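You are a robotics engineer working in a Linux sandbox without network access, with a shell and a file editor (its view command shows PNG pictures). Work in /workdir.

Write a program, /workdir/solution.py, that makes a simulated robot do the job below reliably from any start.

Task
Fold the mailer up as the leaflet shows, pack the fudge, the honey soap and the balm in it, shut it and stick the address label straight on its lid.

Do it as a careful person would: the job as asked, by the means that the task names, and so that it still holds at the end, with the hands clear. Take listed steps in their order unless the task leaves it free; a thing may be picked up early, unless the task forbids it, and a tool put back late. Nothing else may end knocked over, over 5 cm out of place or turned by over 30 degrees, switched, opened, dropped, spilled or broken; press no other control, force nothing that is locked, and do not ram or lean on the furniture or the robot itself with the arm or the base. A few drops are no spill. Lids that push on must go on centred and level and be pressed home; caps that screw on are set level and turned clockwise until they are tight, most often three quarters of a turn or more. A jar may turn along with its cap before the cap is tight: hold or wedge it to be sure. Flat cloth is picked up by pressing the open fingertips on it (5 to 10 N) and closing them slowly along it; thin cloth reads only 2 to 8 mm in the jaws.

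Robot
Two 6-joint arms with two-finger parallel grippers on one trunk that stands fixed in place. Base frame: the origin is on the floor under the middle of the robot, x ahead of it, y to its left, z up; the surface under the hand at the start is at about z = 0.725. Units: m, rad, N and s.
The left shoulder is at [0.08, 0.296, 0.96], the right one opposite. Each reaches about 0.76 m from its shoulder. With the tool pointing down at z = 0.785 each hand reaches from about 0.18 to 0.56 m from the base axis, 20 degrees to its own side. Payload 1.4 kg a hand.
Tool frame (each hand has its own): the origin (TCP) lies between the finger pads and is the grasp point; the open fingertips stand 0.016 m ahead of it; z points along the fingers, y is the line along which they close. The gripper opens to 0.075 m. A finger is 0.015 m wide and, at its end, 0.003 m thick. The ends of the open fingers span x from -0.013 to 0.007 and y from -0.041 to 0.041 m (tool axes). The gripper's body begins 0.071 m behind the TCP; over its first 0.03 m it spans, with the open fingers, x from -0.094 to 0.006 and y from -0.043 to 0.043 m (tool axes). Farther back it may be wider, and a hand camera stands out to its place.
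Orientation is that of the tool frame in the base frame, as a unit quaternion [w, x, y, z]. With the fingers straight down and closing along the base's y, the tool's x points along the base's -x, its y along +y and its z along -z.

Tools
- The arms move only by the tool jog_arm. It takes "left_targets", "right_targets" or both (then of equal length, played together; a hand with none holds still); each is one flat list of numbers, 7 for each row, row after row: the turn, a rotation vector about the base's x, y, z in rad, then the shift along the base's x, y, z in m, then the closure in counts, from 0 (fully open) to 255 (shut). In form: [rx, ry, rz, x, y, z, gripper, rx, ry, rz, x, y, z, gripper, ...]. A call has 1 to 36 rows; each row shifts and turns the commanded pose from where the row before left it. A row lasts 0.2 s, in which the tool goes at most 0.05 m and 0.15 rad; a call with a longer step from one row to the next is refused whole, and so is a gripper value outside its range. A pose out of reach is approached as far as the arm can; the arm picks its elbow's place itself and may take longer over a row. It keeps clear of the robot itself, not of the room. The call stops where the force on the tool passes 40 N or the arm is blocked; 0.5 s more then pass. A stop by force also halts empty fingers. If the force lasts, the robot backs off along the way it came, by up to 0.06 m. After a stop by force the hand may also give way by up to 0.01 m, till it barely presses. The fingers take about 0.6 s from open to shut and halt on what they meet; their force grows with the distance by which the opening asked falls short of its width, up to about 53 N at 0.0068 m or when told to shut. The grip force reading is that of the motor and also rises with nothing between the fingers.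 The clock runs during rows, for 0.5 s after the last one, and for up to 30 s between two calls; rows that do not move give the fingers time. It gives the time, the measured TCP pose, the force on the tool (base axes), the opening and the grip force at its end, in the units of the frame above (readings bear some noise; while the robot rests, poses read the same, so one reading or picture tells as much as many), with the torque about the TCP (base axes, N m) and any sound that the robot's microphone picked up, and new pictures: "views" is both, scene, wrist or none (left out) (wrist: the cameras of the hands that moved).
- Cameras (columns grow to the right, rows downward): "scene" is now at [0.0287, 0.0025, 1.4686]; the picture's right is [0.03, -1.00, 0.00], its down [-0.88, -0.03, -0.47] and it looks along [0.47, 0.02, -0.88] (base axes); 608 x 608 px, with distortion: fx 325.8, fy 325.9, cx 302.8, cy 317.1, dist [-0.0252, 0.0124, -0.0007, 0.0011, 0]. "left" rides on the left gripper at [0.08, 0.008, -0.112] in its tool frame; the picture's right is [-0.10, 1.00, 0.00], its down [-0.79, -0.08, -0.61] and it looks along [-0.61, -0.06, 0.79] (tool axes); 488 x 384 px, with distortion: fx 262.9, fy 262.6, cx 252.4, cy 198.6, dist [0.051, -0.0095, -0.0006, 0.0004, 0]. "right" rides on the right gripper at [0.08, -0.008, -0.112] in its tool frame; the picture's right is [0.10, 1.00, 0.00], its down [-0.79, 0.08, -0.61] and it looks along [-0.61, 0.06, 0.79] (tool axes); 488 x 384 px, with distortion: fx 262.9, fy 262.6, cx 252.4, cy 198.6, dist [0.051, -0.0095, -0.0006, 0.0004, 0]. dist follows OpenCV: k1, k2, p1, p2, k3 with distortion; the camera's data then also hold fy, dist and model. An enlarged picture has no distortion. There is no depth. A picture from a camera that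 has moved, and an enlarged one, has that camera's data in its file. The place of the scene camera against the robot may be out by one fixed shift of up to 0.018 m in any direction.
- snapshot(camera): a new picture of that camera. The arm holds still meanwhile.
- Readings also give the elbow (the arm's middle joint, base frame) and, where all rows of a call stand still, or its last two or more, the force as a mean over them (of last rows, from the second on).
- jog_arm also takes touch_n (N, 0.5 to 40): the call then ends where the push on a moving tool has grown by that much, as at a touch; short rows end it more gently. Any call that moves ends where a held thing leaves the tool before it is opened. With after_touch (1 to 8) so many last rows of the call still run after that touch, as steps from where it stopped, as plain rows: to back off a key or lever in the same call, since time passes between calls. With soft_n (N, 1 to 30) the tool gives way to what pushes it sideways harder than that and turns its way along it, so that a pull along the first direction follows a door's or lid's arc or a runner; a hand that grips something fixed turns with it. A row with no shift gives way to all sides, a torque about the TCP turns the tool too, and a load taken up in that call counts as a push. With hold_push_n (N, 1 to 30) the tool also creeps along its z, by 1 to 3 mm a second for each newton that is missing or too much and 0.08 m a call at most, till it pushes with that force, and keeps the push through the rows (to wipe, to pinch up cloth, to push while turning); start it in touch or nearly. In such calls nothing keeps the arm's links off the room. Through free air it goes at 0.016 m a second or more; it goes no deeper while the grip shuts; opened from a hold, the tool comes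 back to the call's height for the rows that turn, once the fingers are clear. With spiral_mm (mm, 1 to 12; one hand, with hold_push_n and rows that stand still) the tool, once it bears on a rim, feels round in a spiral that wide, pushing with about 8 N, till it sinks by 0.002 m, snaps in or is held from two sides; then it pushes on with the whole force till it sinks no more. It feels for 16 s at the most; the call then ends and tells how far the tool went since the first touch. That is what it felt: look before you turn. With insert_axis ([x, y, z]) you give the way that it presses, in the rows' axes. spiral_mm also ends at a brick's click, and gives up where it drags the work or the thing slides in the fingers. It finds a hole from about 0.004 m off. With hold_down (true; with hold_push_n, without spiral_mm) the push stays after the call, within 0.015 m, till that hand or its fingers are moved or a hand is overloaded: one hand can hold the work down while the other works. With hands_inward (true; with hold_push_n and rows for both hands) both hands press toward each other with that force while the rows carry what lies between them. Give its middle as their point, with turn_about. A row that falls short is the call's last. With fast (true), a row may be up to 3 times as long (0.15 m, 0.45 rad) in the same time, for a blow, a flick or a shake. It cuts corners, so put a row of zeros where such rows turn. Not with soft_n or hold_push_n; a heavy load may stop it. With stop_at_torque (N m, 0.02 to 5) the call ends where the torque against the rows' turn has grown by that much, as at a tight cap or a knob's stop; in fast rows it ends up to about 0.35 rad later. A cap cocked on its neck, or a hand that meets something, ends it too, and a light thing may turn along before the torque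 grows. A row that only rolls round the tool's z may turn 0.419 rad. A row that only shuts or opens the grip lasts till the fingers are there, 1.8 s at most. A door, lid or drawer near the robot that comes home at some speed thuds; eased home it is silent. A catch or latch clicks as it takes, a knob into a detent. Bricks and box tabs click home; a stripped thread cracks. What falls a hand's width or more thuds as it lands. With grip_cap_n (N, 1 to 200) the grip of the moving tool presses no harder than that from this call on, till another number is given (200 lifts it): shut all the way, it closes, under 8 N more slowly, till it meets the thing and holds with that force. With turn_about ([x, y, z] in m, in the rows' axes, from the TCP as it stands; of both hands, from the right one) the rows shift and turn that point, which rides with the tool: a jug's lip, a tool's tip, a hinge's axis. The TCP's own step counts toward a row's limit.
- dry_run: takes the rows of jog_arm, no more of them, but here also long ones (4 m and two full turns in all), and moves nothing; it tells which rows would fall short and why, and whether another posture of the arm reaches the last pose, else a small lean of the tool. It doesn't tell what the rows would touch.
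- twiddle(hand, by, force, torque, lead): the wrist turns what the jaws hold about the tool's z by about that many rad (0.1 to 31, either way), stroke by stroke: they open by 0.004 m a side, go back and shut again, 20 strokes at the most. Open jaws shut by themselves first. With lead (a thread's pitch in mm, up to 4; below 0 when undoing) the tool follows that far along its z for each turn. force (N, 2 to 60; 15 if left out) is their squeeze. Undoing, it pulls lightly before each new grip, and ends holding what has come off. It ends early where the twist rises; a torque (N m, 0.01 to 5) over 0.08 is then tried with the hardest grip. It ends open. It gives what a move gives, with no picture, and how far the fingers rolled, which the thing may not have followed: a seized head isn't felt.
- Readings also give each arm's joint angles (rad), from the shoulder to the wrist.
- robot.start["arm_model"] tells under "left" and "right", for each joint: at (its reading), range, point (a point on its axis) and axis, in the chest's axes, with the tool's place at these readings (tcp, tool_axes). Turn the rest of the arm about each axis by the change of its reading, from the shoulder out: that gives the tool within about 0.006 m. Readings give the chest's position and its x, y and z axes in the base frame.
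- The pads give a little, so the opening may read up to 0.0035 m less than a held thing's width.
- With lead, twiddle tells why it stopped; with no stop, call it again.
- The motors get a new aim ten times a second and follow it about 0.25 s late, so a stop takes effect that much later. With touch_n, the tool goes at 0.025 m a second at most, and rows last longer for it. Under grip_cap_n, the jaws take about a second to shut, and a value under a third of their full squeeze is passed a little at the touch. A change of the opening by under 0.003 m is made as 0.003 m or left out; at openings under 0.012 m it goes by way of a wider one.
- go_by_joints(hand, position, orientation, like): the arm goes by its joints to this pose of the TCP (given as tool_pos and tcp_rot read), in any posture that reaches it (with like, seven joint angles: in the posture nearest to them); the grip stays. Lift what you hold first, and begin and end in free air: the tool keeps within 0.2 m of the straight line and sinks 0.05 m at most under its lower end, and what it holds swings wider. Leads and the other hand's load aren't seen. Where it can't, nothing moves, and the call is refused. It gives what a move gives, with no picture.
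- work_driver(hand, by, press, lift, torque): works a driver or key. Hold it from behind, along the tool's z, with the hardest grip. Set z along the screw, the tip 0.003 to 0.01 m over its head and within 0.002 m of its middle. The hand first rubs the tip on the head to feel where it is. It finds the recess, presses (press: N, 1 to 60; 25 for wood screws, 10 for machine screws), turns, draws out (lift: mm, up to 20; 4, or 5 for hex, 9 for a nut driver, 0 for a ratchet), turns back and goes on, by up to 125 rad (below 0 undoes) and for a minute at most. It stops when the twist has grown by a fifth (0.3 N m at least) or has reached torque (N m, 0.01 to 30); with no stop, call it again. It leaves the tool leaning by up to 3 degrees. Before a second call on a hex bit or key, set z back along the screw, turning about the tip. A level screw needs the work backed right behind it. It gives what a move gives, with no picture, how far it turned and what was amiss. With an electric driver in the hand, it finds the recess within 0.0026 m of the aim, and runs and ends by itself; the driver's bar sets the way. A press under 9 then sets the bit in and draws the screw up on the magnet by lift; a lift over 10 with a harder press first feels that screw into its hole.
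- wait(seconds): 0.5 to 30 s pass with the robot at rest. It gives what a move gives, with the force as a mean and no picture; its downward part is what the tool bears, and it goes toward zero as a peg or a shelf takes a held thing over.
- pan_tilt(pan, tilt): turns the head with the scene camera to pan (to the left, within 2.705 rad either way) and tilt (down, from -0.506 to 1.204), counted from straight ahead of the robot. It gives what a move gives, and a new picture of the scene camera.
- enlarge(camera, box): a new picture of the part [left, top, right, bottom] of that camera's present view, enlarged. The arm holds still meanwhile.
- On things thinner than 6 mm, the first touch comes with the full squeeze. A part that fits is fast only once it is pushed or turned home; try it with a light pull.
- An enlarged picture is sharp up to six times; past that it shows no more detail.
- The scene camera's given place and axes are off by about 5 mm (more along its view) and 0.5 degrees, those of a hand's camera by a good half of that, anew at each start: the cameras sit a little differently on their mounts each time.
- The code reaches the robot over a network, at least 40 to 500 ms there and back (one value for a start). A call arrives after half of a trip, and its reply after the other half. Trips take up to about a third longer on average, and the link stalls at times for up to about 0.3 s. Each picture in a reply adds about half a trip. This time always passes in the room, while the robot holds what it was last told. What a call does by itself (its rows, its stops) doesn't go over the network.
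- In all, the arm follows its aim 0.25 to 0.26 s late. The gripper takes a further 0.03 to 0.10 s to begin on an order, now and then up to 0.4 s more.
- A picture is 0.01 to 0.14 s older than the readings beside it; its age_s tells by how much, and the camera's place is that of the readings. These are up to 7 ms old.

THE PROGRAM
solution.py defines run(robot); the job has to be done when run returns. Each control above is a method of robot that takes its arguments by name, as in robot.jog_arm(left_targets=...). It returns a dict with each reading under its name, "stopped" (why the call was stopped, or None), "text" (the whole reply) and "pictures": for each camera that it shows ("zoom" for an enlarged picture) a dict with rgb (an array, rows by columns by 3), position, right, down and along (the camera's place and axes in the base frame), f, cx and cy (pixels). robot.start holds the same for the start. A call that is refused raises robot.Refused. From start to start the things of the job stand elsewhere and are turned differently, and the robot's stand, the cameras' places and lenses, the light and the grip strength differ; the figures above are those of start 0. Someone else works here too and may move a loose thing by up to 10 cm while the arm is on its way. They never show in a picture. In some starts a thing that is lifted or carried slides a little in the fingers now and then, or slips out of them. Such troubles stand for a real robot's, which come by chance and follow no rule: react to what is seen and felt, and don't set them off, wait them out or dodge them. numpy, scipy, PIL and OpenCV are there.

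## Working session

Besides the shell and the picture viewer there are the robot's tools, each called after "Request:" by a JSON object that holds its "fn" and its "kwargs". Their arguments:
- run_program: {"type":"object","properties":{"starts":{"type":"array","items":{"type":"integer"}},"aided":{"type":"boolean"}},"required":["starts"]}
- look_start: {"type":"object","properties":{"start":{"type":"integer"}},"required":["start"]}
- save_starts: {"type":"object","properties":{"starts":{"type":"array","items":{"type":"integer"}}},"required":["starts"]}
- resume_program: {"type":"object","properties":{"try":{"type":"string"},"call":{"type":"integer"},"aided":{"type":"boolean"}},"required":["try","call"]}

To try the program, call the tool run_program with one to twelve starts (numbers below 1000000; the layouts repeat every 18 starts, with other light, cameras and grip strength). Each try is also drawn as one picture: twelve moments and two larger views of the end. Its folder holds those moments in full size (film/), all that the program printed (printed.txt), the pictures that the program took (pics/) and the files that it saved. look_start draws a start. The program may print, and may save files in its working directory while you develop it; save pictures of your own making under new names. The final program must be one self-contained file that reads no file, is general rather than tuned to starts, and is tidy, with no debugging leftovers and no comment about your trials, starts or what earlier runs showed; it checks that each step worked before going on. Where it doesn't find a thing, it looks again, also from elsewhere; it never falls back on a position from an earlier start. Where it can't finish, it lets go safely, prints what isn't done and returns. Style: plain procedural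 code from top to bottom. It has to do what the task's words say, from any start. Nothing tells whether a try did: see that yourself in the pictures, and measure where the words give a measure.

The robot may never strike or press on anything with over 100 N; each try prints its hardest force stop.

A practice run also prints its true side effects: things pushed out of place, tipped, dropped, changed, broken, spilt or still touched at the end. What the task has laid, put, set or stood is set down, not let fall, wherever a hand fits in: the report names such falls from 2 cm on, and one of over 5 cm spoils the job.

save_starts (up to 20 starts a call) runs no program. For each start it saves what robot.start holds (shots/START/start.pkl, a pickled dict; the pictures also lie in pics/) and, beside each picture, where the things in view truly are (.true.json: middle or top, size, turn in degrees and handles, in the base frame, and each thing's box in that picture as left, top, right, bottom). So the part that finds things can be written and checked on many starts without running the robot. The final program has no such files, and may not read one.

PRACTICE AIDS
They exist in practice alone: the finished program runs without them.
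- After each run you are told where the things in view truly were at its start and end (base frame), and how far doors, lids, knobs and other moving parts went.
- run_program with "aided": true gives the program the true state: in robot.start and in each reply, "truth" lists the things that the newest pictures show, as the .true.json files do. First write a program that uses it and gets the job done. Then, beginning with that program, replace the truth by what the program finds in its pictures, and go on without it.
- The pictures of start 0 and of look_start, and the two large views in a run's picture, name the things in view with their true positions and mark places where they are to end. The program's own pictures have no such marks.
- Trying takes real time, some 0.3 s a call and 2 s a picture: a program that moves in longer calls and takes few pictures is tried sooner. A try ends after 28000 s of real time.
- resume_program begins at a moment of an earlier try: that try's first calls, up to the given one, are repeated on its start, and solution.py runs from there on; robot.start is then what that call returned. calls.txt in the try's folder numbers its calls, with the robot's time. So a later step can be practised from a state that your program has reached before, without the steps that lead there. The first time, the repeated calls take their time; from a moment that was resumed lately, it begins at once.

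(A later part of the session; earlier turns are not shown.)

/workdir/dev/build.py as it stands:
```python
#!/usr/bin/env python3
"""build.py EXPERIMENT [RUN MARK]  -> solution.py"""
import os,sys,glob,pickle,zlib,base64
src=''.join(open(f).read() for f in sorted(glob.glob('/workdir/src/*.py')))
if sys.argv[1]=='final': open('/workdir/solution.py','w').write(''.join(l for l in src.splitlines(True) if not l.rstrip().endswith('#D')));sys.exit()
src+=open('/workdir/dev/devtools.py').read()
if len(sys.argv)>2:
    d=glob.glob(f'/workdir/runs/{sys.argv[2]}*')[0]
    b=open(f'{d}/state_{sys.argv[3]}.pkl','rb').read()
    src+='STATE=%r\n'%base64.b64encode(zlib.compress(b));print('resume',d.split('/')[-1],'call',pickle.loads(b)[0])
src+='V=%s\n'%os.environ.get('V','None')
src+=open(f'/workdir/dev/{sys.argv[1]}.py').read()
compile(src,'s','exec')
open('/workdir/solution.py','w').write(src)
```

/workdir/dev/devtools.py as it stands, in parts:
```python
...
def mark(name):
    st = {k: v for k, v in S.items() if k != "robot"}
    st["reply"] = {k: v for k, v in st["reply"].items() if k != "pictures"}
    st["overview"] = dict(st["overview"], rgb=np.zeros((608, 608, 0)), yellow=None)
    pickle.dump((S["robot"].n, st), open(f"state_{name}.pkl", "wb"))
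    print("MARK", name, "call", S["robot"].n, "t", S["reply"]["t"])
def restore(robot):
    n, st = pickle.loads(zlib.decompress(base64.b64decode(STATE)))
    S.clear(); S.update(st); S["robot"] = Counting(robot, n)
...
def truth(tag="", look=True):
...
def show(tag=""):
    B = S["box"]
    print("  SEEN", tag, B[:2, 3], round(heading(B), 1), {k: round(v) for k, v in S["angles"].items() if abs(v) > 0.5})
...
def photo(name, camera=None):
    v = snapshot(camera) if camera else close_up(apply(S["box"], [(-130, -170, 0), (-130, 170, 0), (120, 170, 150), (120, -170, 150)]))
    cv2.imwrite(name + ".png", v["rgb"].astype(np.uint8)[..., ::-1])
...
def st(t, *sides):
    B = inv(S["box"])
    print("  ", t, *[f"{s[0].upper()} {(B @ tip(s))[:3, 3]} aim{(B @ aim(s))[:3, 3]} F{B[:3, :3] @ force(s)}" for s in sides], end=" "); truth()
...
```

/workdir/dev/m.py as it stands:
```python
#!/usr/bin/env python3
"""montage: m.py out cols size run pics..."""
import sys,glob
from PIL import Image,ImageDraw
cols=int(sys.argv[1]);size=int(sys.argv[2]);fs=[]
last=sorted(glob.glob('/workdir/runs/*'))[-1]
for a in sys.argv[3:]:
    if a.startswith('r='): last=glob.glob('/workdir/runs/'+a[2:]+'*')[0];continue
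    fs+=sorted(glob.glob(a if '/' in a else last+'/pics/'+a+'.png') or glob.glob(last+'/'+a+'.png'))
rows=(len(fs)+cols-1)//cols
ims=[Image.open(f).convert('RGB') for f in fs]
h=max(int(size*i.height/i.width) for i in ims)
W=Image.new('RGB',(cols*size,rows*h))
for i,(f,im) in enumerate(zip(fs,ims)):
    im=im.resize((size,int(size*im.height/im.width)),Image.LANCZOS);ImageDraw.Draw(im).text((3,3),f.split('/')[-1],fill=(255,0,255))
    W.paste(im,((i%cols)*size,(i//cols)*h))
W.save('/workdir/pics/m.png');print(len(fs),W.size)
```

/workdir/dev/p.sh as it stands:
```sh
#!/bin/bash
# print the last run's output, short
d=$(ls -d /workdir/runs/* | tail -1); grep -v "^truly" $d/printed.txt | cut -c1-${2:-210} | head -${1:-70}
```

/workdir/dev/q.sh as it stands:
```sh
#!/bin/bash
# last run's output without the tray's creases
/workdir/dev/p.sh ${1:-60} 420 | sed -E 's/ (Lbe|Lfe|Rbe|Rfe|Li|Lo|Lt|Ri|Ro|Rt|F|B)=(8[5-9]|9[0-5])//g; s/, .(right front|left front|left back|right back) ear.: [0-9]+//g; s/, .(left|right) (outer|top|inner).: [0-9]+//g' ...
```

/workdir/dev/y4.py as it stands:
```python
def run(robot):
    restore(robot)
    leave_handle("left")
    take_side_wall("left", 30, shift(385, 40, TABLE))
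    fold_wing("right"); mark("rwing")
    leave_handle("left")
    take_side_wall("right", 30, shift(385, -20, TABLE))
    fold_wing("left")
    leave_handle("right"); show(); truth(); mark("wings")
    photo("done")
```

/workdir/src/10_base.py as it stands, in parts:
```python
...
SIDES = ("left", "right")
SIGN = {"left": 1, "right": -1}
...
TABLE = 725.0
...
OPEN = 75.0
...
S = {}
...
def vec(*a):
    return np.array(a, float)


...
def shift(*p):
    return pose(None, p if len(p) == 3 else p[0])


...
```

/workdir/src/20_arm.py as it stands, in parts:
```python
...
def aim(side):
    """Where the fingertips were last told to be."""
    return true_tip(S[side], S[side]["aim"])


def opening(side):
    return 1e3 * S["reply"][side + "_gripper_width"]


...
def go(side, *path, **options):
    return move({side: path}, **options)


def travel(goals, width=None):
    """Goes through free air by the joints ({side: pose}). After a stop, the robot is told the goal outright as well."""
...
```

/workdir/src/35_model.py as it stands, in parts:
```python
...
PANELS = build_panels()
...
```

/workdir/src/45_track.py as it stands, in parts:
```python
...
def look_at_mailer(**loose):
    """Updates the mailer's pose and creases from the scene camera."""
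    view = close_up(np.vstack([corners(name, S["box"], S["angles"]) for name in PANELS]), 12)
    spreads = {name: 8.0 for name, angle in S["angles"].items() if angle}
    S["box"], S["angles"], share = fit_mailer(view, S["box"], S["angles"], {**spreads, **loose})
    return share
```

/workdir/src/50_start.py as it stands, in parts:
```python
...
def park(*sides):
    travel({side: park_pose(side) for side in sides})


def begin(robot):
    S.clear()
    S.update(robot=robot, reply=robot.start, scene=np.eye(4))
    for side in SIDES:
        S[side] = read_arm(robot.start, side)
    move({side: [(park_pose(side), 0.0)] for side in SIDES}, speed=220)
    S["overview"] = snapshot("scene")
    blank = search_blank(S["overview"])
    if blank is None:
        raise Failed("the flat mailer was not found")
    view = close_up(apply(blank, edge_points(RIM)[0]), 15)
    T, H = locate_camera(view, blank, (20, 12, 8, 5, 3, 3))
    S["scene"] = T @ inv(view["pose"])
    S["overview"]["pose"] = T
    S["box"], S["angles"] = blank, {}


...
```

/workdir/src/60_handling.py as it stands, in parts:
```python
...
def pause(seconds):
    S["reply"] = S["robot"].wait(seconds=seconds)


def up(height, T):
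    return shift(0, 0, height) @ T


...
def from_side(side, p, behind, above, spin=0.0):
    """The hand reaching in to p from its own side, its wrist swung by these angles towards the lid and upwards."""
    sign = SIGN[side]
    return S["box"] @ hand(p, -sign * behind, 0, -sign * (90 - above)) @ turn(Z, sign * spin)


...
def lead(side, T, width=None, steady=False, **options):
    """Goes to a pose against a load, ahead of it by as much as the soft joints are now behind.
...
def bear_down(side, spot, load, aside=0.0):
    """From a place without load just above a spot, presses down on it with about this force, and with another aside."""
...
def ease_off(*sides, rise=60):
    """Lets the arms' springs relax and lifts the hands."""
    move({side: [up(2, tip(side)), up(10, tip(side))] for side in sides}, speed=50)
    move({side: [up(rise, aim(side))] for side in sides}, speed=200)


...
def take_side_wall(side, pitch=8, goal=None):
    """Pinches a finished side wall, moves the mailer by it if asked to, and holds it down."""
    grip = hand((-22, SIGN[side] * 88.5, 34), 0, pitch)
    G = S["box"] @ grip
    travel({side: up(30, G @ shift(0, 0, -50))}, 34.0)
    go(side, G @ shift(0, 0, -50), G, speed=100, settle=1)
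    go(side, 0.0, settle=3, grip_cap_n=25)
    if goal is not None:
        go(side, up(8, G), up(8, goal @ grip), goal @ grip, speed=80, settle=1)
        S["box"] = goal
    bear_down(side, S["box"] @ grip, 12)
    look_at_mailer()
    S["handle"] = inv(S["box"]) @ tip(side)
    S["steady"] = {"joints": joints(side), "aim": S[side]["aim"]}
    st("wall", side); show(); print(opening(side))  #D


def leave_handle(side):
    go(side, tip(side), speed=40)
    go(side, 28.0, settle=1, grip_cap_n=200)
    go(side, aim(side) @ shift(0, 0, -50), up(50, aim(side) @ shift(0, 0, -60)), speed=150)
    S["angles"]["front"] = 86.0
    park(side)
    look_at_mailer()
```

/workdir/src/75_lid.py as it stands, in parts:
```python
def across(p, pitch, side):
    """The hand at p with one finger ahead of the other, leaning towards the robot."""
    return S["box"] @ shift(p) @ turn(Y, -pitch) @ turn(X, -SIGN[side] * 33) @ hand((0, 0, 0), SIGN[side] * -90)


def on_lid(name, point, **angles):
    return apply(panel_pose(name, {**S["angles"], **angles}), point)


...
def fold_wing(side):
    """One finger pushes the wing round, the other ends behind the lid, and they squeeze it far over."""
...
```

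```bash
cd /workdir && cat src/70_fold.py; cat dev/off.py; dev/q.sh 80 200
```

```text
# ---------------------------------------------------------------- folding

def wing_stroke():
    """The shut fingertips slide over the table against the left wing's edge, push on it and lift it."""
    def pusher(angle, w, push=0.0, short=0.0):
        a, before = np.radians((angle, start))
        T = S["box"] @ hand((186, 84 + short + 54 * np.cos(a), w + 54 * (np.sin(a) - np.sin(before))), 0, 5, -12)
        return loaded("left", T, -push * S["box"][:3, 1]) if push else T

    start = max(0.0, S["angles"]["left wing"])
    travel({"left": pusher(start, 70, short=8)}, 0.0)
    go("left", pusher(start, 6, short=8), settle=1)
    bear_down("left", pusher(start, 0, short=8), 6)
    w = apply(inv(S["box"]), aim("left")[:3, 3])[2]
    go("left", *[pusher(start, w + rise, push) for push, rise in ((1, 3), (3.5, 3), (3.5, 3), (3.5, -1), (13, 0))], speed=25, settle=1)
    st("in", "left")  #D
    go("left", *[pusher(start, w + rise, 13) for rise in (2, 4, 6)],
       *[pusher(start + (72 - start) * s, w + 6, push) for s, push in zip(np.arange(1, 9) / 8, (13, 13, 13, 13, 10, 7, 5, 4))], speed=30)
    pause(3)
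    st("bent", "left")  #D
    go("left", pusher(50, w + 20, short=10), pusher(0, 110, short=30), speed=100)


def bend_wing():
    """Bends the left wing up from the flat blank, so that it can be pinched."""
    hold("right", S["box"] @ hand((160, -10, CARD), 40, 32), 25, 5 * S["box"][:3, 1])
    S["angles"]["left wing"] = 0.0
    for _ in range(5):
        wing_stroke()
        S["angles"]["left wing"] += 20
        print(look_at_mailer(**{"left wing": 30})); show()  #D
        if S["angles"]["left wing"] > 28:
            break
    ease_off("right")
    park(*SIDES)
    look_at_mailer()
    show(); truth()  #D


def lift_lid():
    """Pinches the bent wing and swings lid and back wall up by it."""
    def grip(back, lid, wing):
        flat = hand((184, 116, CARD / 2), 0, 0, -90)
        return S["box"] @ panel_pose("left wing", {"back": back, "lid": lid, "left wing": wing}) @ flat

    wing = S["angles"]["left wing"]
    travel({"left": grip(0, 0, wing) @ shift(0, 0, -70)}, 22.0)
    go("left", grip(0, 0, wing), speed=100, settle=1)
    st("around", "left", "right")  #D
    go("left", 0.0, settle=3)
    hold("right", S["box"] @ hand((-32, -5, CARD), 90, 17, -17), 22)
    st("pinched", "left"); print(opening("left"))  #D
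    for angles in ((15, 0, wing), (35, 0, 35), (55, -5, 25), (72, -15, 15), (88, -27, 5)):
        lead("left", grip(*angles))
        st(angles, "left", "right")  #D
    pause(2)
    go("left", grip(70, -15, 10), grip(50, -5, 15), speed=100)
    go("left", 30.0, settle=1)
    go("left", aim("left") @ shift(0, 0, -50))
    S["angles"].update({"back": 48.0, "lid": -5.0, "left wing": 15.0})
    look_at_mailer(back=15, lid=10)
    show(); truth()  #D


def raise_back_wall():
    """Pushes the half-raised back wall far over from outside, so that it springs back to about upright."""
    def pusher(angle, r, v, behind, above):
        return from_side("left", on("back", angle, (56.5 + r, v, -5)), behind, above)

    now = S["angles"]["back"] - 6
    go("left", (pusher(now, 70, 165, 12, 18), 0.0), pusher(now, 70, 74, 12, 18), settle=1)
    st("behind", "left")  #D
    for angle, r, behind, above in ((70, 60, 12, 18), (88, 55, 10, 20), (102, 53, 10, 25), (114, 52, 10, 30), (126, 52, 8, 35),
                                    (137, 52, 6, 38), (146, 52, 4, 40), (154, 52, 4, 40), (156, 52, 4, 40)):
        lead("left", pusher(angle, r, 74, behind, above))
        st(angle, "left")  #D
    pause(6)
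    go("left", *[pusher(angle, 53, v, 10, above) for angle, v, above in ((110, 74, 30), (75, 74, 18), (75, 170, 18))], speed=80)
    ease_off("right")
    go("left", up(100, aim("left")))
    park(*SIDES)
    S["angles"].update(back=80.0, lid=-25.0)
    look_at_mailer(back=10, lid=20)
    show(); truth()  #D


def raise_front_wall():
    """Rocks the mailer back by its lid, sets a fingertip under the front wall and pushes that far over."""
    def rocker(angle):
        a, b = apply(turn(Y, angle, (57, 0, 0)) @ panel_pose("lid", S["angles"]), [(119, 20, 4.5), (229, 20, 4.5)])
        return S["box"] @ hand(a + (b - a) * (126 - a[0]) / (b[0] - a[0]), -45, 30)

    def pusher(u, w, lean):
        return S["box"] @ hand((u, -25, w), 90, 10, -lean)

    def pushing(angle):
        lean = np.interp(angle, (20, 70, 150), (22, 30, 48))
        face = np.radians(lean - 8)
        u, _, w = on("front", angle, (-103.5, 0, -3))
        if angle < 70:
            u, _, w = on("front", angle, (-118.7, 0, 0)) + 18 * vec(np.sin(face), 0, -np.cos(face)) - 4.5 * X
        return pusher(u, max(w, 5), lean)

    travel({"right": pusher(-140, 60, 12), "left": shift(-30, 0, 30) @ rocker(0)}, 0.0)
    go("left", rocker(-2), settle=1)
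    for angle in (8, 16, 22, 27):
        lead("left", rocker(angle), speed=50, settle=1)
    go("right", pusher(-135, 14, 15), pusher(-104, 8, 22), speed=80, settle=1)
    bear_down("right", pusher(-104, 0, 22), 5)
    st("under", "right", "left")  #D
    go("left", shift(-30, 0, 70) @ aim("left"), speed=60)
    spot = S["box"] @ hand((10, -15, CARD), -90, 22)
    travel({"left": up(100, spot)})
    go("left", up(22, spot), up(12, spot), speed=80, settle=1)
    bear_down("left", spot, 22)
    S["angles"].update(front=20.0, back=S["angles"]["back"] - 8)
    look_at_mailer(front=15)
    st("held", "right", "left"); show()  #D
    for angle in (30, 42, 55, 72, 88, 102, 115, 127, 137, 145, 150, 152):
        lead("right", pushing(angle))
        st(angle, "right")  #D
    pause(6)
    go("right", pushing(120), pushing(90), pushing(72), shift(-15, 0, 80) @ pushing(72), speed=80)
    ease_off("left")
    park(*SIDES)
    S["angles"]["front"] = 82.0
    look_at_mailer()
    show(); truth()  #D


EAR_WAYS = {  # the ear's angle, then yaw, pitch and roll of the left hand that pushes it
    "front": ((-15, -85, 30, 15), (10, -70, 40, 5), (40, -45, 45, -10), (70, -20, 40, -25), (95, 0, 30, -35), (120, 0, 22, -42),
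              (138, 0, 18, -45), (153, 0, 15, -45)),
    "back": ((-25, -10, 20, -45), (10, -20, 35, -35), (40, -30, 45, -30), (70, -30, 45, -30), (95, -30, 45, -30), (120, -30, 45, -30),
             (138, -30, 45, -30), (153, -30, 45, -30))}


def fold_ear(side, wall):
    """Pushes an ear far in with the fingertips, so that it springs back to a right angle."""
    name, sign = f"{side} {wall} ear", SIGN[side]
    point = (-86 if wall == "front" else 86, sign * 130)
    way = [touching(name, angle, point, S["box"] @ hand((0, 0, 0), sign * yaw, pitch, sign * roll))
           for angle, yaw, pitch, roll in EAR_WAYS[wall]]
    outside = shift(S["box"][:3, 1] * sign * 30) @ way[0]
    travel({side: up(70, outside)}, 0.0)
    go(side, outside, way[0], speed=100, settle=1)
    for T in way[1:]:
        lead(side, T)
    pause(4)
    st("ear", side)  #D
    go(side, way[5], way[4], way[3], up(70, way[3]), speed=100)
    S["angles"][name] = 88.0


def straighten_back_wall(side):
    """Nudges the back wall upright, where its crease's friction holds it."""
    def pusher(angle, v=74):
        return from_side(side, on("back", angle, (103, SIGN[side] * v, -5)), -10, 20)

    travel({side: up(40, pusher(58, 170))}, 0.0)
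    go(side, pusher(58, 150), pusher(58), speed=100, settle=1)
    for angle in (78, 90, 93):
        lead(side, pusher(angle), settle=1)
    go(side, pusher(72), pusher(72, 170), up(80, pusher(72, 170)), speed=100)
    S["angles"]["back"] = 82.0


def straddling(side, outer, top, inner, r, low, u, pitch):
    """The open hand with one fingertip on the outer wall and one on the inner wall, folded by these angles; also its opening."""
    sign, angles = SIGN[side], {"left outer": outer, "left top": top, "left inner": inner}
    a = apply(panel_pose("left inner", angles), (0, 163.1 + r, -0.5))[1:]
    b = apply(panel_pose("left outer", angles), (0, 93.4 + low, -0.5))[1:]
    (v, w), (dv, dw) = (a + b) / 2, a - b
    lean = 90 - np.degrees(np.arctan2(-dv, dw))
    return S["box"] @ shift(u, sign * v, w) @ turn(X, -sign * lean) @ hand((0, 0, 0), 0, pitch), np.clip(np.hypot(dv, dw), 13, OPEN)


def raise_side(side):
    """Tilts the mailer by its front wall, sets the fingertips under the side wall and stands that up."""
    sign, other = SIGN[side], OTHER[side]

    def tilted(angle):
        return turn(X, sign * angle, (0, -sign * 93, 0))

    def under(tilt, angle, above, r=112, below=0):
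        a = np.radians(angle)
        p = apply(tilted(tilt), (-15, sign * (93.4 + r * np.cos(a)), 1.5 + r * np.sin(a))) - below * Z
        return from_side(side, p, -8, above)

    go(other, tip(other), S["box"] @ tilted(24) @ S["handle"], speed=50, settle=1)
    st("tilted", other)  #D
    travel({side: up(60, under(24, 0, 22, 170, 25))}, 0.0)
    go(side, under(24, 0, 22, 170, 25), under(24, 0, 22, 112, 25), under(24, 0, 20, 112, 8), speed=100, settle=1)
    st("under", side); photo("under")  #D
    move({other: [S["box"] @ tilted(12) @ S["handle"], up(2, S["box"] @ S["handle"])],
          side: [under(12, 28, 18), under(0, 55, 16)]}, speed=40, settle=1)
    bear_down(other, S["box"] @ S["handle"], 12)
    st("lowered", side, other)  #D
    for angle in (62, 72):
        lead(side, under(0, angle, 15))
    S["angles"].update({f"{side} outer": 67.0, f"{side} top": 7.0, f"{side} inner": 7.0})
    look_at_mailer()
    st("raised", side, other); show()  #D


def roll_side(side):
    """Rolls the inner wall over the ears between the two fingertips, then presses the wall down till its tabs click."""
    for state in ((88, 20, 16, 44, 38, -10, 10), (91, 42, 20, 46, 40, 5, 22), (91, 55, 38, 46, 34, 18, 33), (91, 68, 50, 46, 28, 28, 42),
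                  (91, 78, 66, 46, 25, 33, 47), (91, 77, 86, 46, 22, 33, 49), (90, 72, 102, 46, 21, 31, 51)):
        lead(side, *straddling(side, *state), speed=60, settle=1)
        st(state[:3], side)  #D
    leave_handle(OTHER[side])
    park(OTHER[side])
    go(side, tip(side), speed=30)
    for cap in (10, 25, 50):
        go(side, 0.0, grip_cap_n=cap, settle=4)
        st(("squeezed", cap, opening(side)), side)  #D
        if opening(side) < 11.5:
            break
    go(side, 0.0, grip_cap_n=3, settle=2)
    spot, free, clicks = tip(side), force(side)[2], 0
    for k in range(1, 12):
        reply = go(side, up(-2.0 * k, true_tip(S[side], loaded(side, spot, -min(2.0 * k, 14) * Z, (6, 0, -75)))), speed=20, settle=1)
        clicks += reply["text"].count("click")
        st((k, opening(side)), side)  #D
        if force(side)[2] - free > 27 or reply["stopped"]:
            break
    go(side, up(3, tip(side)), speed=30)
    go(side, 30.0, grip_cap_n=200, settle=1)
    go(side, aim(side) @ shift(0, 0, -60), up(60, aim(side) @ shift(0, 0, -70)), speed=100)
    park(side)
    S["angles"].update({f"{side} {name}": 90.0 for name in ("outer", "top", "inner")}, front=88.0, back=88.0)
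    look_at_mailer()
    show(); truth()  #D
"""offline: exec this to get the source, arms of start 0 and clearance checks"""
import sys,pickle,json,glob
exec(''.join(open(f).read() for f in sorted(glob.glob('/workdir/src/*.py'))))
np.set_printoptions(precision=1, suppress=True, linewidth=220)
_st=pickle.load(open('/workdir/shots/0/start.pkl','rb'))
for _s in SIDES: S[_s]=read_arm(_st,_s)
def line(a,b,r,step=8):
    a,b=vec(*a),vec(*b);n=int(np.linalg.norm(b-a)/step)+2
    return [(*(a+(b-a)*t),r) for t in np.linspace(0,1,n)]
def hand_balls(w):
    out={}
    for nm,sg in(('fA',-1),('fB',1)):
        P=[]
        for h in list(range(1,30,4))+list(range(30,75,6)):
            t=np.interp(h,[0,15,28,42,58,68],[3,5,8,13,19,24]);xb=np.interp(h,[0,20,40,60,70],[-4,-24,-42,-62,-95])
            for y in(1,t-1): P+=line((6,sg*(w/2+y),-h),(xb+1,sg*(w/2+y),-h),1,6)
        out[nm]=np.array(P)
    hw=max(43,w/2+24);P=[]
    for y in np.linspace(-43+12,43-12,6):P+=line((-88,y,-88),(-6,y,-88),12)
    for sg in(-1,1):P+=line((-93,sg*(hw-7),-78),(-1,sg*(hw-7),-78),7)
    out['plate']=np.array(P)
    out['motor']=np.array(line((-44,0,-110),(-44,0,-185),31)+line((-82,0,-105),(-82,0,-115),15))
    out['cam']=np.array(line((-15,0,-139),(86,0,-135),5)+[(86,0,-135,18)])
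    return out
def balls(side,q,w):
    T,pts,ax=chain(S[side],q)
    out={k:np.c_[apply(T,v[:,:3]),v[:,3]] for k,v in hand_balls(w).items()}
    c=apply(T,(-44,0,-183));o=-ax[4]
    out['wrist']=np.array(line(c+30*o,c+62*o,35)+line(c+45*o,pts[3],38))
    out['fore']=np.array(line(pts[3],pts[2],40,15));out['upper']=np.array(line(pts[2],pts[1],42,15))
    return out
def poly_dist(P,poly):
    a=poly;b=np.roll(poly,-1,0);d=b-a
    t=np.clip(((P[:,None]-a)*d).sum(2)/((d*d).sum(1)+1e-9),0,1)
    dist=np.linalg.norm(P[:,None]-(a+t[...,None]*d),axis=2).min(1)
    cross=((a[:,1]>P[:,None,1])!=(b[:,1]>P[:,None,1]))&(P[:,None,0]<a[:,0]+(P[:,None,1]-a[:,1])*d[:,0]/(d[:,1]+1e-9))
    return np.where(cross.sum(1)%2==1,0,dist)
MARG={'cam':15,'plate':9,'motor':15,'fA':17,'fB':17,'wrist':0,'fore':0}
def gaps(side,T,w,box,angles,skip=(),other=None,q0=None):
    q,e=solve(S[side],T,S[side]['at'] if q0 is None else q0)
    if e>1: return {'UNREACH':-e},q
    lo,hi=S[side]['range'].T;m=np.degrees(np.minimum(q-lo,hi-q))
    G={f'j{m.argmin()+1}':m.min()}
    B=balls(side,q,w)
    P=np.vstack([v for k,v in B.items() if k not in('upper',)]);names=np.array(sum([[k]*len(v) for k,v in B.items() if k!='upper'],[]))
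    fing=(names=='fA')|(names=='fB')
    def put(tag,d):
        i=d.argmin();G[f'{names[i]}-{tag}']=d[i]
    put('table',P[:,2]-P[:,3]-TABLE+fing*15)
    put('robot',np.hypot(np.maximum(P[:,0]-151,0),np.maximum(np.abs(P[:,2]-827)-20,0))-P[:,3]-np.array([MARG[k] for k in names]))
    for nm in PANELS if angles is not None else ():
        L=apply(inv(box@panel_pose(nm,angles)),P[:,:3])
        d=np.hypot(poly_dist(L[:,:2],PANELS[nm][3]),np.maximum(np.abs(L[:,2]-1.5)-1.5,0))-P[:,3]
        put(nm,d+fing*(100 if nm in skip else 5))
    if other is not None:
        os_=OTHER[side];key=other[0].tobytes()
        if key not in _oc:
            qo,_=solve(S[os_],other[0],S[os_]['at']);O=balls(os_,qo,other[1]);_oc[key]=(np.vstack(list(O.values())),sum([[k]*len(v) for k,v in O.items()],[]))
        O,on_=_oc[key]
        D=cdist(P[:,:3],O[:,:3])-P[:,None,3]-O[None,:,3];i,j=np.unravel_index(D.argmin(),D.shape)
        G[f'{names[i]}/{on_[j]}']=D[i,j]-OM
    return G,q
_oc={};OM=15
from scipy.spatial.distance import cdist
def report(side,T,w,box,angles,skip=(),other=None,margin=15,q0=None):
    G,q=gaps(side,T,w,box,angles,skip,other,q0)
    return ', '.join(f'{k} {v:.0f}' for i,(k,v) in enumerate(sorted(G.items(),key=lambda kv:kv[1])) if v<margin or i==0),q
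   wall L [-22.3  91.   31.9] aim[-33.7  97.   24.6] F[-4.   2.4 15.3] T 450  box[361, 40, 726],-90,0 Lw=27 L=-22
  SEEN  [382.3  38.6] 0.1 {'left wing': 32, 'back': 91, 'lid': -22, 'front': 90, 'tuck': 69}
8.9
   behind R [ 116.2 -127.8  100.4] aim[ 116.3 -127.6   98.4] F[2.8 0.4 0.5] T 453  box[361, 40, 726],-90,0 Lw=27 Rw=2
   (15, 25, 38, 8) R [  83.5 -134.9  112.1] aim[  80.1 -133.2  112.1] F[ 3.8 -0.7 -0.1] T 455  box[361, 40, 727],-90,0 Lw=27 Rw=11
48.599999999999994
   (40, 25, 35, 12) R [  61.2 -128.1  115.7] aim[  56.7 -124.2  117.6] F[ 4.2 -2.1 -0.3] T 457  box[361, 40, 728],-90,1 Lw=27 Rw=26
48.599999999999994
   (65, 25, 30, 12) R [  50.3 -114.8  116.5] aim[  43.9 -108.1  121.5] F[ 3.7 -2.5 -1.1] T 459  box[361, 40, 728],-90,1 Lw=27 Rw=52
48.599999999999994
   (90, 22, 20, 10) R [ 41.9 -89.9 123.6] aim[ 39.1 -87.6 125.7] F[-0.2 -1.9  2.1] T 461  box[361, 40, 728],-90,1 L=-11 Rw=93
48.599999999999994
   (112, 14, 12, 8) R [ 46.9 -74.  121.1] aim[ 46.1 -72.  122.7] F[-1.4 -1.8  1.1] T 463  box[361, 40, 728],-90,1 L=-15 Rw=110
42.9
   (130, 8, 6, 6) R [ 54.8 -59.3 120.6] aim[ 54.  -57.7 121.4] F[-3.1 -1.8  1.7] T 465  box[361, 40, 728],-90,1 L=-16 Rw=129 T=79
39.9
   (145, 5, 6, 5) R [ 59.1 -50.6 119.7] aim[ 59.1 -48.5 119.4] F[-0.4 -2.3  3.5] T 467  box[361, 40, 727],-90,1 L=-18 Rw=142 T=79
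30.0
   (158, 5, 6, 5) R [ 64.1 -43.7 118.7] aim[ 64.1 -42.8 117.3] F[-1.2 -2.9  1.6] T 469  box[361, 40, 727],-90,0 L=-17 Rw=156 T=79
23.2
   (158, 5, 6, 5) R [ 64.8 -43.9 117.8] aim[ 64.1 -44.  116.3] F[-0.9 -2.   2.1] T 471  box[362, 40, 727],-90,0 L=-17 Rw=158 T=79
22.2
  SEEN  [383.   39.9] 0.0 {'left wing': 35, 'back': 98, 'lid': -31, 'front': 92, 'tuck': 69, 'right wing': 94}
T 477  box[362, 40, 726],-90,0 Lw=27 L=-17
MARK rwing call 477 t 679.1
   [SHORT] 480 left  row 2 (row 2: the arm would meet the robot's body; short by 0.025 m and 0.0 rad)
   [SHORT] 485 right row 3 (row 3: the arm would meet the robot's body; short by 0.007 m and 0.0 rad)
   [SHORT] 487 right row 1 (row 1: the arm would meet the robot's body; short by 0.011 m and 0.0 rad)
   [SHORT] 488 right row 1 (row 1: the arm would meet the robot's body; short by 0.007 m and 0.017 rad)
   [SHORT] 492 right row 1 (row 1: the arm would meet the robot's body; short by 0.003 m and 0.0 rad)
   wall R [-43.1 -19.7  68.8] aim[-43.1 -19.7  68.8] F[-0.2 -1.6  2.1] T 494  box[365, 69, 726],-100,0 L=-16 Rw=92 T=79
  SEEN  [374.2  -4.5] -9.6 {'left wing': 33, 'back': 96, 'lid': -26, 'front': 87, 'tuck': 72, 'right wing': 94}
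0.0
   behind L [111.9 127.4 100. ] aim[110.4 127.6  98.9] F[-2.   0.5  0.9] T 497  box[374, 50, 726],-111,0 Lw=24 L=-17 Rw=92
   (15, 25, 38, 8) L [ 72.4 133.6 110.2] aim[ 72.1 133.6 112.4] F[ 4.3 -0.1 -1.2] T 499  box[368, 46, 726],-110,0 Lw=24 Rw=92
48.800000000000004
   (40, 25, 35, 12) L [ 54.4 127.9 116.9] aim[ 53.7 125.7 119.6] F[ 3.7  0.4 -1.2] T 501  box[364, 45, 726],-108,0 Lw=29 Rw=92
48.800000000000004
   (65, 25, 30, 12) L [ 41.7 111.4 119.7] aim[ 41.5 109.6 122.2] F[ 3.5  0.6 -0.6] T 503  box[351, 36, 726],-105,0 Lw=30 L=-11 Rw=91
48.800000000000004
   (90, 22, 20, 10) L [ 41.2  92.6 122.2] aim[ 39.7  91.6 122.8] F[-1.1 -0.1  0.9] T 505  box[344, 27, 726],-106,0 Lw=30 Lt=84 L=-11 Rw=91 T=79
48.800000000000004
   (112, 14, 12, 8) L [ 42.6  73.2 121.1] aim[ 41.6  72.8 121.1] F[-2.7 -0.1  2. ] T 507  box[339, 22, 726],-106,0 Lw=30 Lt=84 L=-11 Rw=91 T=79
43.3
   (130, 8, 6, 6) L [ 47.4  59.7 118.5] aim[ 47.9  59.2 119.5] F[-1.4  0.2  1.8] T 509  box[338, 15, 726],-108,0 Lw=30 Lt=84 L=-12 Rw=91 T=79
37.199999999999996
   (145, 5, 6, 5) L [ 55.9  50.4 120.9] aim[ 54.5  49.7 119.5] F[-3.  -0.8  0.6] T 511  box[339, 10, 726],-111,0 Lw=30 Lt=84 L=-12 Rw=91 T=79
30.200000000000003
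   (158, 5, 6, 5) L [ 56.7  44.4 117.3] aim[ 56.5  44.1 116.1] F[0.9 1.6 0.9] T 513  box[336, 4, 726],-112,0 Lw=31 Lt=84 L=-12 Rw=91 T=79
22.2
   (158, 5, 6, 5) L [ 56.8  44.6 116.4] aim[ 57.8  44.7 116.2] F[-1.5 -0.3 -0.4] T 515  box[336, 4, 726],-112,0 Lw=31 Lt=84 L=-12 Rw=91 T=79
22.2
  SEEN  [372.8   5.9] -12.2 {'left wing': 90, 'back': 99, 'lid': -22, 'front': 85, 'tuck': 71, 'right wing': 94}
T 521  box[336, 4, 726],-112,0 Lt=84 L=-12 Rw=91
  SEEN  [375.2   0.9] -16.4 {'left wing': 90, 'back': 101, 'lid': -21, 'front': 86, 'tuck': 67, 'right wing': 94}
T 528  box[335, 4, 726],-112,0 Lt=84 Rw=91
MARK wings call 528 t 744.0
```

```bash
cd /workdir && python - <<'EOF'
import re
p='src/60_handling.py'; s=open(p).read()
s=s.replace('''    travel({side: up(30, G @ shift(0, 0, -50))}, 34.0)
    go(side, G @ shift(0, 0, -50), G, speed=100, settle=1)
    go(side, 0.0, settle=3, grip_cap_n=25)''','''    travel({side: up(100, G)}, 34.0)
    go(side, G, speed=100, settle=1)
    go(side, 0.0, settle=3, grip_cap_n=25)''')
s=s.replace('''    go(side, aim(side) @ shift(0, 0, -50), up(50, aim(side) @ shift(0, 0, -60)), speed=150)
    S["angles"]["front"] = 86.0
''','''    go(side, up(100, aim(side)), speed=150)
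''')
open(p,'w').write(s)
p='src/45_track.py'; s=open(p).read()
s=s.replace('''    spreads = {name: 8.0 for name, angle in S["angles"].items() if angle}
''','''    spreads = {name: 8.0 for name, angle in S["angles"].items() if angle and name not in S["firm"]}
''')
open(p,'w').write(s)
p='src/50_start.py'; s=open(p).read()
s=s.replace('''scene=np.eye(4))''','''scene=np.eye(4), firm=set())''')
open(p,'w').write(s)
open('src/80_shut.py','w').write('''

def hold_by_rim(side):
    """Holds the mailer down by the top of a side wall, clear of the lid's way."""
    spot = from_side(side, (-10, SIGN[side] * 89, 68), -8, 52)
    travel({side: up(60, spot)}, 0.0)
    go(side, up(5, spot), settle=1)
    lead(side, up(5, spot), settle=1)
    bear_down(side, spot, 10)
    st("rim", side)  #D


def shut_lid(side):
    """One finger draws the lid forward; the other bends the tuck flap in, so that it goes down behind the front wall."""
    def outside(name, lid, tuck, r):
        return on_lid(name, (228.6 + r, SIGN[side] * 8, 0), back=90, lid=lid, tuck=tuck)

    def drawing(lid, back, lean):
        along = vec(-np.sin(np.radians(lean)), 0, np.cos(np.radians(lean)))
        p = outside("lid", lid, 0, -back) if lid > lean else outside("lid", lid, 0, 2) - (back + 2) * along
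        return across(p, lean, side) @ shift(0, SIGN[side] * OPEN / 2, 0), OPEN

    def squeezing(lid, tuck, back, down):
        a, b = outside("lid", lid, tuck, -back), outside("tuck", lid, tuck, down)
        du, _, dw = a - b
        return across((a + b) / 2, np.degrees(np.arctan2(dw, du)), side), float(np.hypot(du, dw))

    rest = S["angles"]["lid"]
    behind = drawing(rest - 7, 22, 15)[0]
    travel({side: up(70, behind)}, OPEN)
    go(side, behind, speed=100, settle=1)
    st("behind", side); photo("behind")  #D
    for state in ((0, 22, 15), (15, 24, 15), (28, 26, 12), (40, 30, 10), (50, 36, 10)):
        lead(side, *drawing(*state), settle=1)
        st(state, side)  #D
    for state in ((52, 85, 45, 38), (53, 100, 45, 37), (54, 114, 45, 36), (60, 116, 45, 35), (67, 114, 45, 34)):
        lead(side, *squeezing(*state), settle=1)
        st(state, side); print(opening(side))  #D
    photo("entered"); mark("entered")  #D
    for state in ((68, 45, 5), (76, 45, 0), (84, 45, -4), (90, 45, -6), (92, 45, -6)):
        lead(side, *drawing(*state), settle=1)
        st(state, side)  #D
    photo("pressed"); mark("pressed")  #D
    pause(8)
    st("held", side)  #D
    ease_off(side)
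    st("free", side)  #D
''')
open('dev/y4.py','w').write('''def run(robot):
    restore(robot)
    S["firm"] = {n for n in PANELS if n not in ("lid", "tuck", "left wing", "right wing")}
    S["angles"].update({n: 90.0 for n in S["firm"] - {"floor"}}, lid=-17.0)
    leave_handle("left"); show(); truth()
    take_side_wall("right", 30, shift(385, -20, TABLE))
    fold_wing("left")
    leave_handle("right"); show(); truth(); mark("wings")
    photo("wings")
    hold_by_rim("left")
    shut_lid("right")
    ease_off("left"); park(*SIDES); truth(); pause(10); truth(); mark("shut")
    photo("done")
''')
EOF
python dev/build.py y4 081 rwing
```

```text
resume 081_start0 call 477
```

Request:
{"fn": "resume_program", "kwargs": {"try": "081_start0", "call": 477, "aided": true}}

```text
start 0: the program ran to its end; ended at 810 s after 103 calls; force stops 1, the hardest at 42 N; side effects: none; picture: runs/082_start0/film.png
truly, at the start (base frame, m): mailer middle [0.406, -0.031, 0.726], turned -90.0 degrees; fudge middle [0.55, 0.192, 0.734], turned 158.0 degrees; mailer inside top [0.41, -0.031, 0.728], turned -90.0 degrees; honey soap middle [0.38, 0.367, 0.734], turned -55.0 degrees; balm middle [0.502, 0.295, 0.734], turned 175.0 degrees; address label middle [0.464, -0.336, 0.8], turned -123.0 degrees; mailer left inner wall middle [0.405, 0.164, 0.726], turned to 0.0 degrees (shut 90.0, open 0.0); mailer left wall top middle [0.405, 0.129, 0.726], turned to 0.0 degrees (shut 90.0, open 0.0); mailer left outer wall middle [0.406, 0.094, 0.726], turned to -0.0 degrees (shut 90.0, open 0.0); label feeder middle [0.498, -0.358, 0.762], turned -123.0 degrees; mailer left front ear middle [0.319, 0.084, 0.726], turned to -0.0 degrees (shut 90.0,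 open 0.0); mailer left back ear middle [0.492, 0.085, 0.726], turned to 0.0 degrees (shut 90.0, open 0.0); mailer left lid wing middle [0.58, 0.075, 0.726], turned to 0.0 degrees (shut 90.0, open 0.0); mailer front wall middle [0.318, -0.031, 0.726], turned to 0.0 degrees (shut 90.0, open 0.0); mailer right inner wall middle [0.406, -0.225, 0.726], turned to 0.0 degrees (shut 90.0, open 0.0); mailer back wall middle [0.494, -0.03, 0.726], turned to -0.0 degrees (shut 90.0, open 0.0)
truly, at the end (base frame, m): mailer middle [0.259, 0.054, 0.726], turned -172.0 degrees; fudge middle [0.449, 0.441, 0.734], turned -120.0 degrees; honey soap middle [0.38, 0.367, 0.734], turned -55.0 degrees; balm middle [0.502, 0.295, 0.734], turned 175.0 degrees; address label middle [0.464, -0.336, 0.8], turned -123.0 degrees; label feeder middle [0.498, -0.358, 0.762], turned -123.0 degrees; mailer front wall middle [0.251, 0.109, 0.758], turned to 90.2 degrees (shut 90.0, open 0.0)
truly, parts that move: mailer left inner wall turns from 90 (shut) to 0 (open) degrees: 0 at the start, 0 to 94.4 on the way, 85.6 at the end; mailer left wall top turns from 90 (shut) to 0 (open) degrees: 0 at the start, 0 to 95.1 on the way, 93.7 at the end; mailer left outer wall turns from 90 (shut) to 0 (open) degrees: -0 at the start, -0 to 90.4 on the way, 89.6 at the end; mailer left front ear turns from 90 (shut) to 0 (open) degrees: -0 at the start, -0 to 90 on the way, 89.5 at the end; mailer left back ear turns from 90 (shut) to 0 (open) degrees: 0 at the start, 0 to 0 on the way, 0 at the end; mailer left lid wing turns from 90 (shut) to 0 (open) degrees: 0 at the start, 0 to 107.3 on the way, 59.2 at the end; mailer front wall turns from 90 (shut) to 0 (open) degrees: 0 at the start, 0 to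 90.4 on the way, 90.2 at the end; mailer right inner wall turns from 90 (shut) to 0 (open) degrees: 0 at the start, 0 to 88.3 on the way, 87.5 at the end
 10) R [ 56.   -3.5 134.4] aim[  5.9 -15.5 103.8] F[  7.4 -12.1  31. ] T 544  box[363, -28, 726],-96,0 B=91 F=90 Lfe=90 Li=85 Lw=71 Lo=90 Lt=95 L=22 Rw=90 T=78
   [stop] 545 stopped in row 3 (right hand): the force on the tool passed its limit at 42 N (the readings are from after the stop); the commanded pose is now the me
   (52, 85, 45, 38) R [ 59.2  -1.1 137.4] aim[ 59.2  -1.1 137.4] F[-3.6 -1.9  0.5] T 546  box[324, -20, 727],-114,0 B=91 F=90 Lfe=90 Li=85 Lw=64 Lo=90 Lt=95 L=7 Rw=90 T=78
72.6
   (53, 100, 45, 37) R [-23.9  -8.   98.8] aim[-21.6  -8.  100.9] F[2.9 0.9 0. ] T 548  box[279, 10, 726],-145,0 B=91 F=90 Lfe=90 Li=86 Lw=63 Lo=90 Lt=94 L=14 Rw=90 T=78
54.5
   (54, 114, 45, 36) R [-19.8  -7.3  99. ] aim[-15.7  -8.  100.6] F[2.6 0.5 0.5] T 550  box[278, 11, 726],-145,0 B=91 F=90 Lfe=90 Li=86 Lw=63 Lo=90 Lt=94 L=14 Rw=90 T=78
47.5
   (60, 116, 45, 35) R [-18.    0.   97.6] aim[-16.4  -8.7  92.8] F[ 2.2 -3.2  7.9] T 552  box[274, 18, 726],-150,0 B=91 F=90 Lfe=90 Li=86 Lw=62 Lo=90 Lt=94 L=16 Rw=90 T=78
47.300000000000004
   (67, 114, 45, 34) R [-25.3 -10.2  80.1] aim[-22.2 -17.1  77.8] F[ 0.7 -0.4  1.8] T 554  box[254, 55, 726],-168,0 B=91 F=90 Lfe=90 Li=86 Lw=60 Lo=90 Lt=94 L=4 Rw=90 T=78
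47.5
MARK entered call 555 t 772.0
   (68, 45, 5) R [ 32.5 -15.6  87.9] aim[ 36.8 -14.7  89.1] F[-3.2 -2.2 -0.8] T 557  box[254, 55, 726],-168,0 B=91 F=90 Lfe=90 Li=86 Lw=60 Lo=90 Lt=94 L=4 Rw=90 T=78
   (76, 45, 0) R [32.  -7.5 80.5] aim[36.1 -7.1 82. ] F[1.1 0.4 0.5] T 559  box[254, 55, 726],-168,0 B=91 F=90 Lfe=90 Li=86 Lw=60 Lo=90 Lt=94 L=4 Rw=90 T=78
   (84, 45, -4) R [31.  -8.6 69. ] aim[34.  -7.7 71. ] F[-2.5 -2.1  1.5] T 561  box[254, 55, 726],-168,0 B=91 F=90 Lfe=90 Li=86 Lw=60 Lo=90 Lt=94 L=4 Rw=90 T=78
   (90, 45, -6) R [29.2 -7.6 62. ] aim[32.3 -7.1 63.5] F[-3.5 -1.5  0.8] T 563  box[254, 55, 726],-168,0 B=91 F=90 Lfe=90 Li=86 Lw=60 Lo=90 Lt=94 L=4 Rw=90 T=78
   (92, 45, -6) R [28.  -8.4 58.9] aim[32.4 -7.4 60.9] F[-1.  -0.1  1.4] T 565  box[254, 55, 726],-168,0 B=91 F=90 Lfe=90 Li=86 Lw=60 Lo=90 Lt=94 L=4 Rw=90 T=78
MARK pressed call 566 t 779.4
   held R [28.  -8.4 58.9] aim[32.4 -7.4 60.9] F[-1.8 -0.9  0.7] T 568  box[254, 55, 726],-168,0 B=91 F=90 Lfe=90 Li=86 Lw=60 Lo=90 Lt=94 L=4 Rw=90 T=78
   free R [ 22.1 -10.9 124.3] aim[ 28.   -8.4 128.9] F[ 0.4  0.5 -2.3] T 571  box[254, 55, 726],-168,0 B=91 F=90 Lfe=90 Li=86 Lw=60 Lo=90 Lt=94 L=4 Rw=90 T=78
T 577  box[259, 54, 726],-172,0 F=90
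T 579  box[259, 54, 726],-172,0 F=90
MARK shut call 579 t 809.4
```

```bash
cd /workdir && dev/q.sh 100 170 | head -42; python dev/m.py 2 500 wings behind entered done
```

```text
  SEEN  [383.6  38.1] 0.2 {'left wing': 31, 'back': 90, 'lid': -17, 'front': 90, 'tuck': 73, 'right wing': 95}
T 483  box[362, 40, 726],-90,0 Lw=27
   wall R [-22.3 -91.4  32.5] aim[-33.9 -94.8  25.4] F[-3.7 -1.8 16.1] T 491  box[364, -18, 726],-90,0 L=-17 Rw=87
  SEEN  [384.6 -19.8] -0.6 {'left wing': 31, 'back': 90, 'lid': -17, 'front': 90, 'tuck': 76, 'right wing': 95}
8.9
   behind L [114.6 126.  104.6] aim[114.6 127.6 102.9] F[-0.1  1.8  1.3] T 494  box[364, -18, 726],-90,0 Lw=27 L=-17 Rw=87
   (15, 25, 38, 8) L [ 76.9 134.8 113.4] aim[ 77.2 134.9 113.9] F[ 3.6  0.5 -1.3] T 496  box[364, -18, 726],-90,0 Lw=31 Rw=87
47.9
   (40, 25, 35, 12) L [ 59. 127. 119.] aim[ 57.5 125.9 118.7] F[ 1.5  0.7 -0.4] T 498  box[363, -18, 727],-90,0 Lw=51 Rw=87
47.9
   (65, 25, 30, 12) L [ 49.4 113.8 119.2] aim[ 43.8 110.8 118.8] F[ 3.1  0.9 -1. ] T 500  box[363, -18, 727],-90,0 Lw=68 Rw=87
47.9
   (90, 22, 20, 10) L [ 40.2  92.7 116.9] aim[ 37.4  90.6 119.5] F[-0.   1.2  2.2] T 502  box[363, -18, 727],-90,1 Lw=92 L=-13 Rw=87
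47.9
   (112, 14, 12, 8) L [ 46.1  75.2 120.8] aim[ 43.3  71.9 122.9] F[-1.7  3.7  2.8] T 504  box[365, -19, 728],-91,1 Lw=105 L=-14 Rw=87
44.8
   (130, 8, 6, 6) L [ 62.2  60.8 121.5] aim[ 48.6  56.8 121.2] F[-1.1  9.   4.3] T 506  box[374, -26, 729],-95,2 Lw=106 L=-14 Rw=87
38.6
   (145, 5, 6, 5) L [ 65.8  53.6 121.1] aim[ 43.3  47.1 119.7] F[ 2.1 12.1  2.8] T 508  box[376, -31, 729],-97,1 Lw=105 L=-13 Rw=87
31.0
   (158, 5, 6, 5) L [ 69.1  47.7 120. ] aim[ 38.5  39.1 116.9] F[ 4.1 17.5  3.9] T 510  box[377, -35, 729],-98,1 Lw=106 L=-12 Rw=90
23.599999999999998
   (158, 5, 6, 5) L [ 68.   45.8 119.9] aim[ 30.5  37.1 115.8] F[ 6.6 20.2  6.5] T 512  box[377, -36, 729],-98,2 Lw=107 L=-12 Rw=91
23.599999999999998
  SEEN  [389.9 -29.5] -2.6 {'left wing': 74, 'back': 90, 'lid': -15, 'front': 90, 'tuck': 80, 'right wing': 99}
T 518  box[369, -28, 726],-92,0 L=-16 Rw=90
  SEEN  [389.9 -28.5] -2.4 {'left wing': 66, 'back': 90, 'lid': -15, 'front': 90, 'tuck': 85, 'right wing': 93}
T 524  box[369, -27, 726],-92,0 Rw=90
MARK wings call 524 t 741.7
   rim L [-10.9  90.1  65.8] aim[-11.9 100.7  55.6] F[0.9 0.4 9.4] T 530  box[369, -27, 726],-92,0 Lw=63 L=-16 T=79
   behind R [143.4  -8.5 157. ] aim[142.8  -8.  153.2] F[1.4 0.7 1.5] T 533  box[369, -27, 726],-92,0 Lw=63 L=-16 Rw=90 T=78
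   (0, 22, 15) R [104.5  -7.9 159.5] aim[ 99.8  -7.6 158.5] F[ 4.4  1.3 -0.2] T 536  box[369, -27, 726],-93,0 Lw=64 L=3 Rw=90 T=78
   (15, 24, 15) R [ 71.2  -8.5 157.1] aim[ 67.4  -8.  155.9] F[4.7 1.  0.7] T 538  box[364, -29, 726],-95,0 Lw=68 L=15 Rw=90 T=78
   (28, 26, 12) R [ 65.8  -7.1 152.2] aim[ 51.5  -7.6 145.3] F[ 5.2 -0.8  4.6] T 540  box[364, -28, 726],-95,0 Lw=70 L=19 Rw=90 T=78
   (40, 30, 10) R [ 60.4  -2.6 144.2] aim[ 28.9  -8.9 126.5] F[ 7.4 -3.6 13.9] T 542  box[363, -28, 726],-96,0 Lw=71 L=22 Rw=90 T=78
   (50, 36, 10) R [ 56.   -3.5 134.4] aim[  5.9 -15.5 103.8] F[  7.4 -12.1  31. ] T 544  box[363, -28, 726],-96,0 Lw=71 L=22 Rw=90 T=78
   [stop] 545 stopped in row 3 (right hand): the force on the tool passed its limit at 42 N (the readings are from after the stop); the commanded pose is now the me
   (52, 85, 45, 38) R [ 59.2  -1.1 137.4] aim[ 59.2  -1.1 137.4] F[-3.6 -1.9  0.5] T 546  box[324, -20, 727],-114,0 Lw=64 L=7 Rw=90 T=78
72.6
   (53, 100, 45, 37) R [-23.9  -8.   98.8] aim[-21.6  -8.  100.9] F[2.9 0.9 0. ] T 548  box[279, 10, 726],-145,0 Lw=63 L=14 Rw=90 T=78
54.5
   (54, 114, 45, 36) R [-19.8  -7.3  99. ] aim[-15.7  -8.  100.6] F[2.6 0.5 0.5] T 550  box[278, 11, 726],-145,0 Lw=63 L=14 Rw=90 T=78
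4 (1000, 1000)
```

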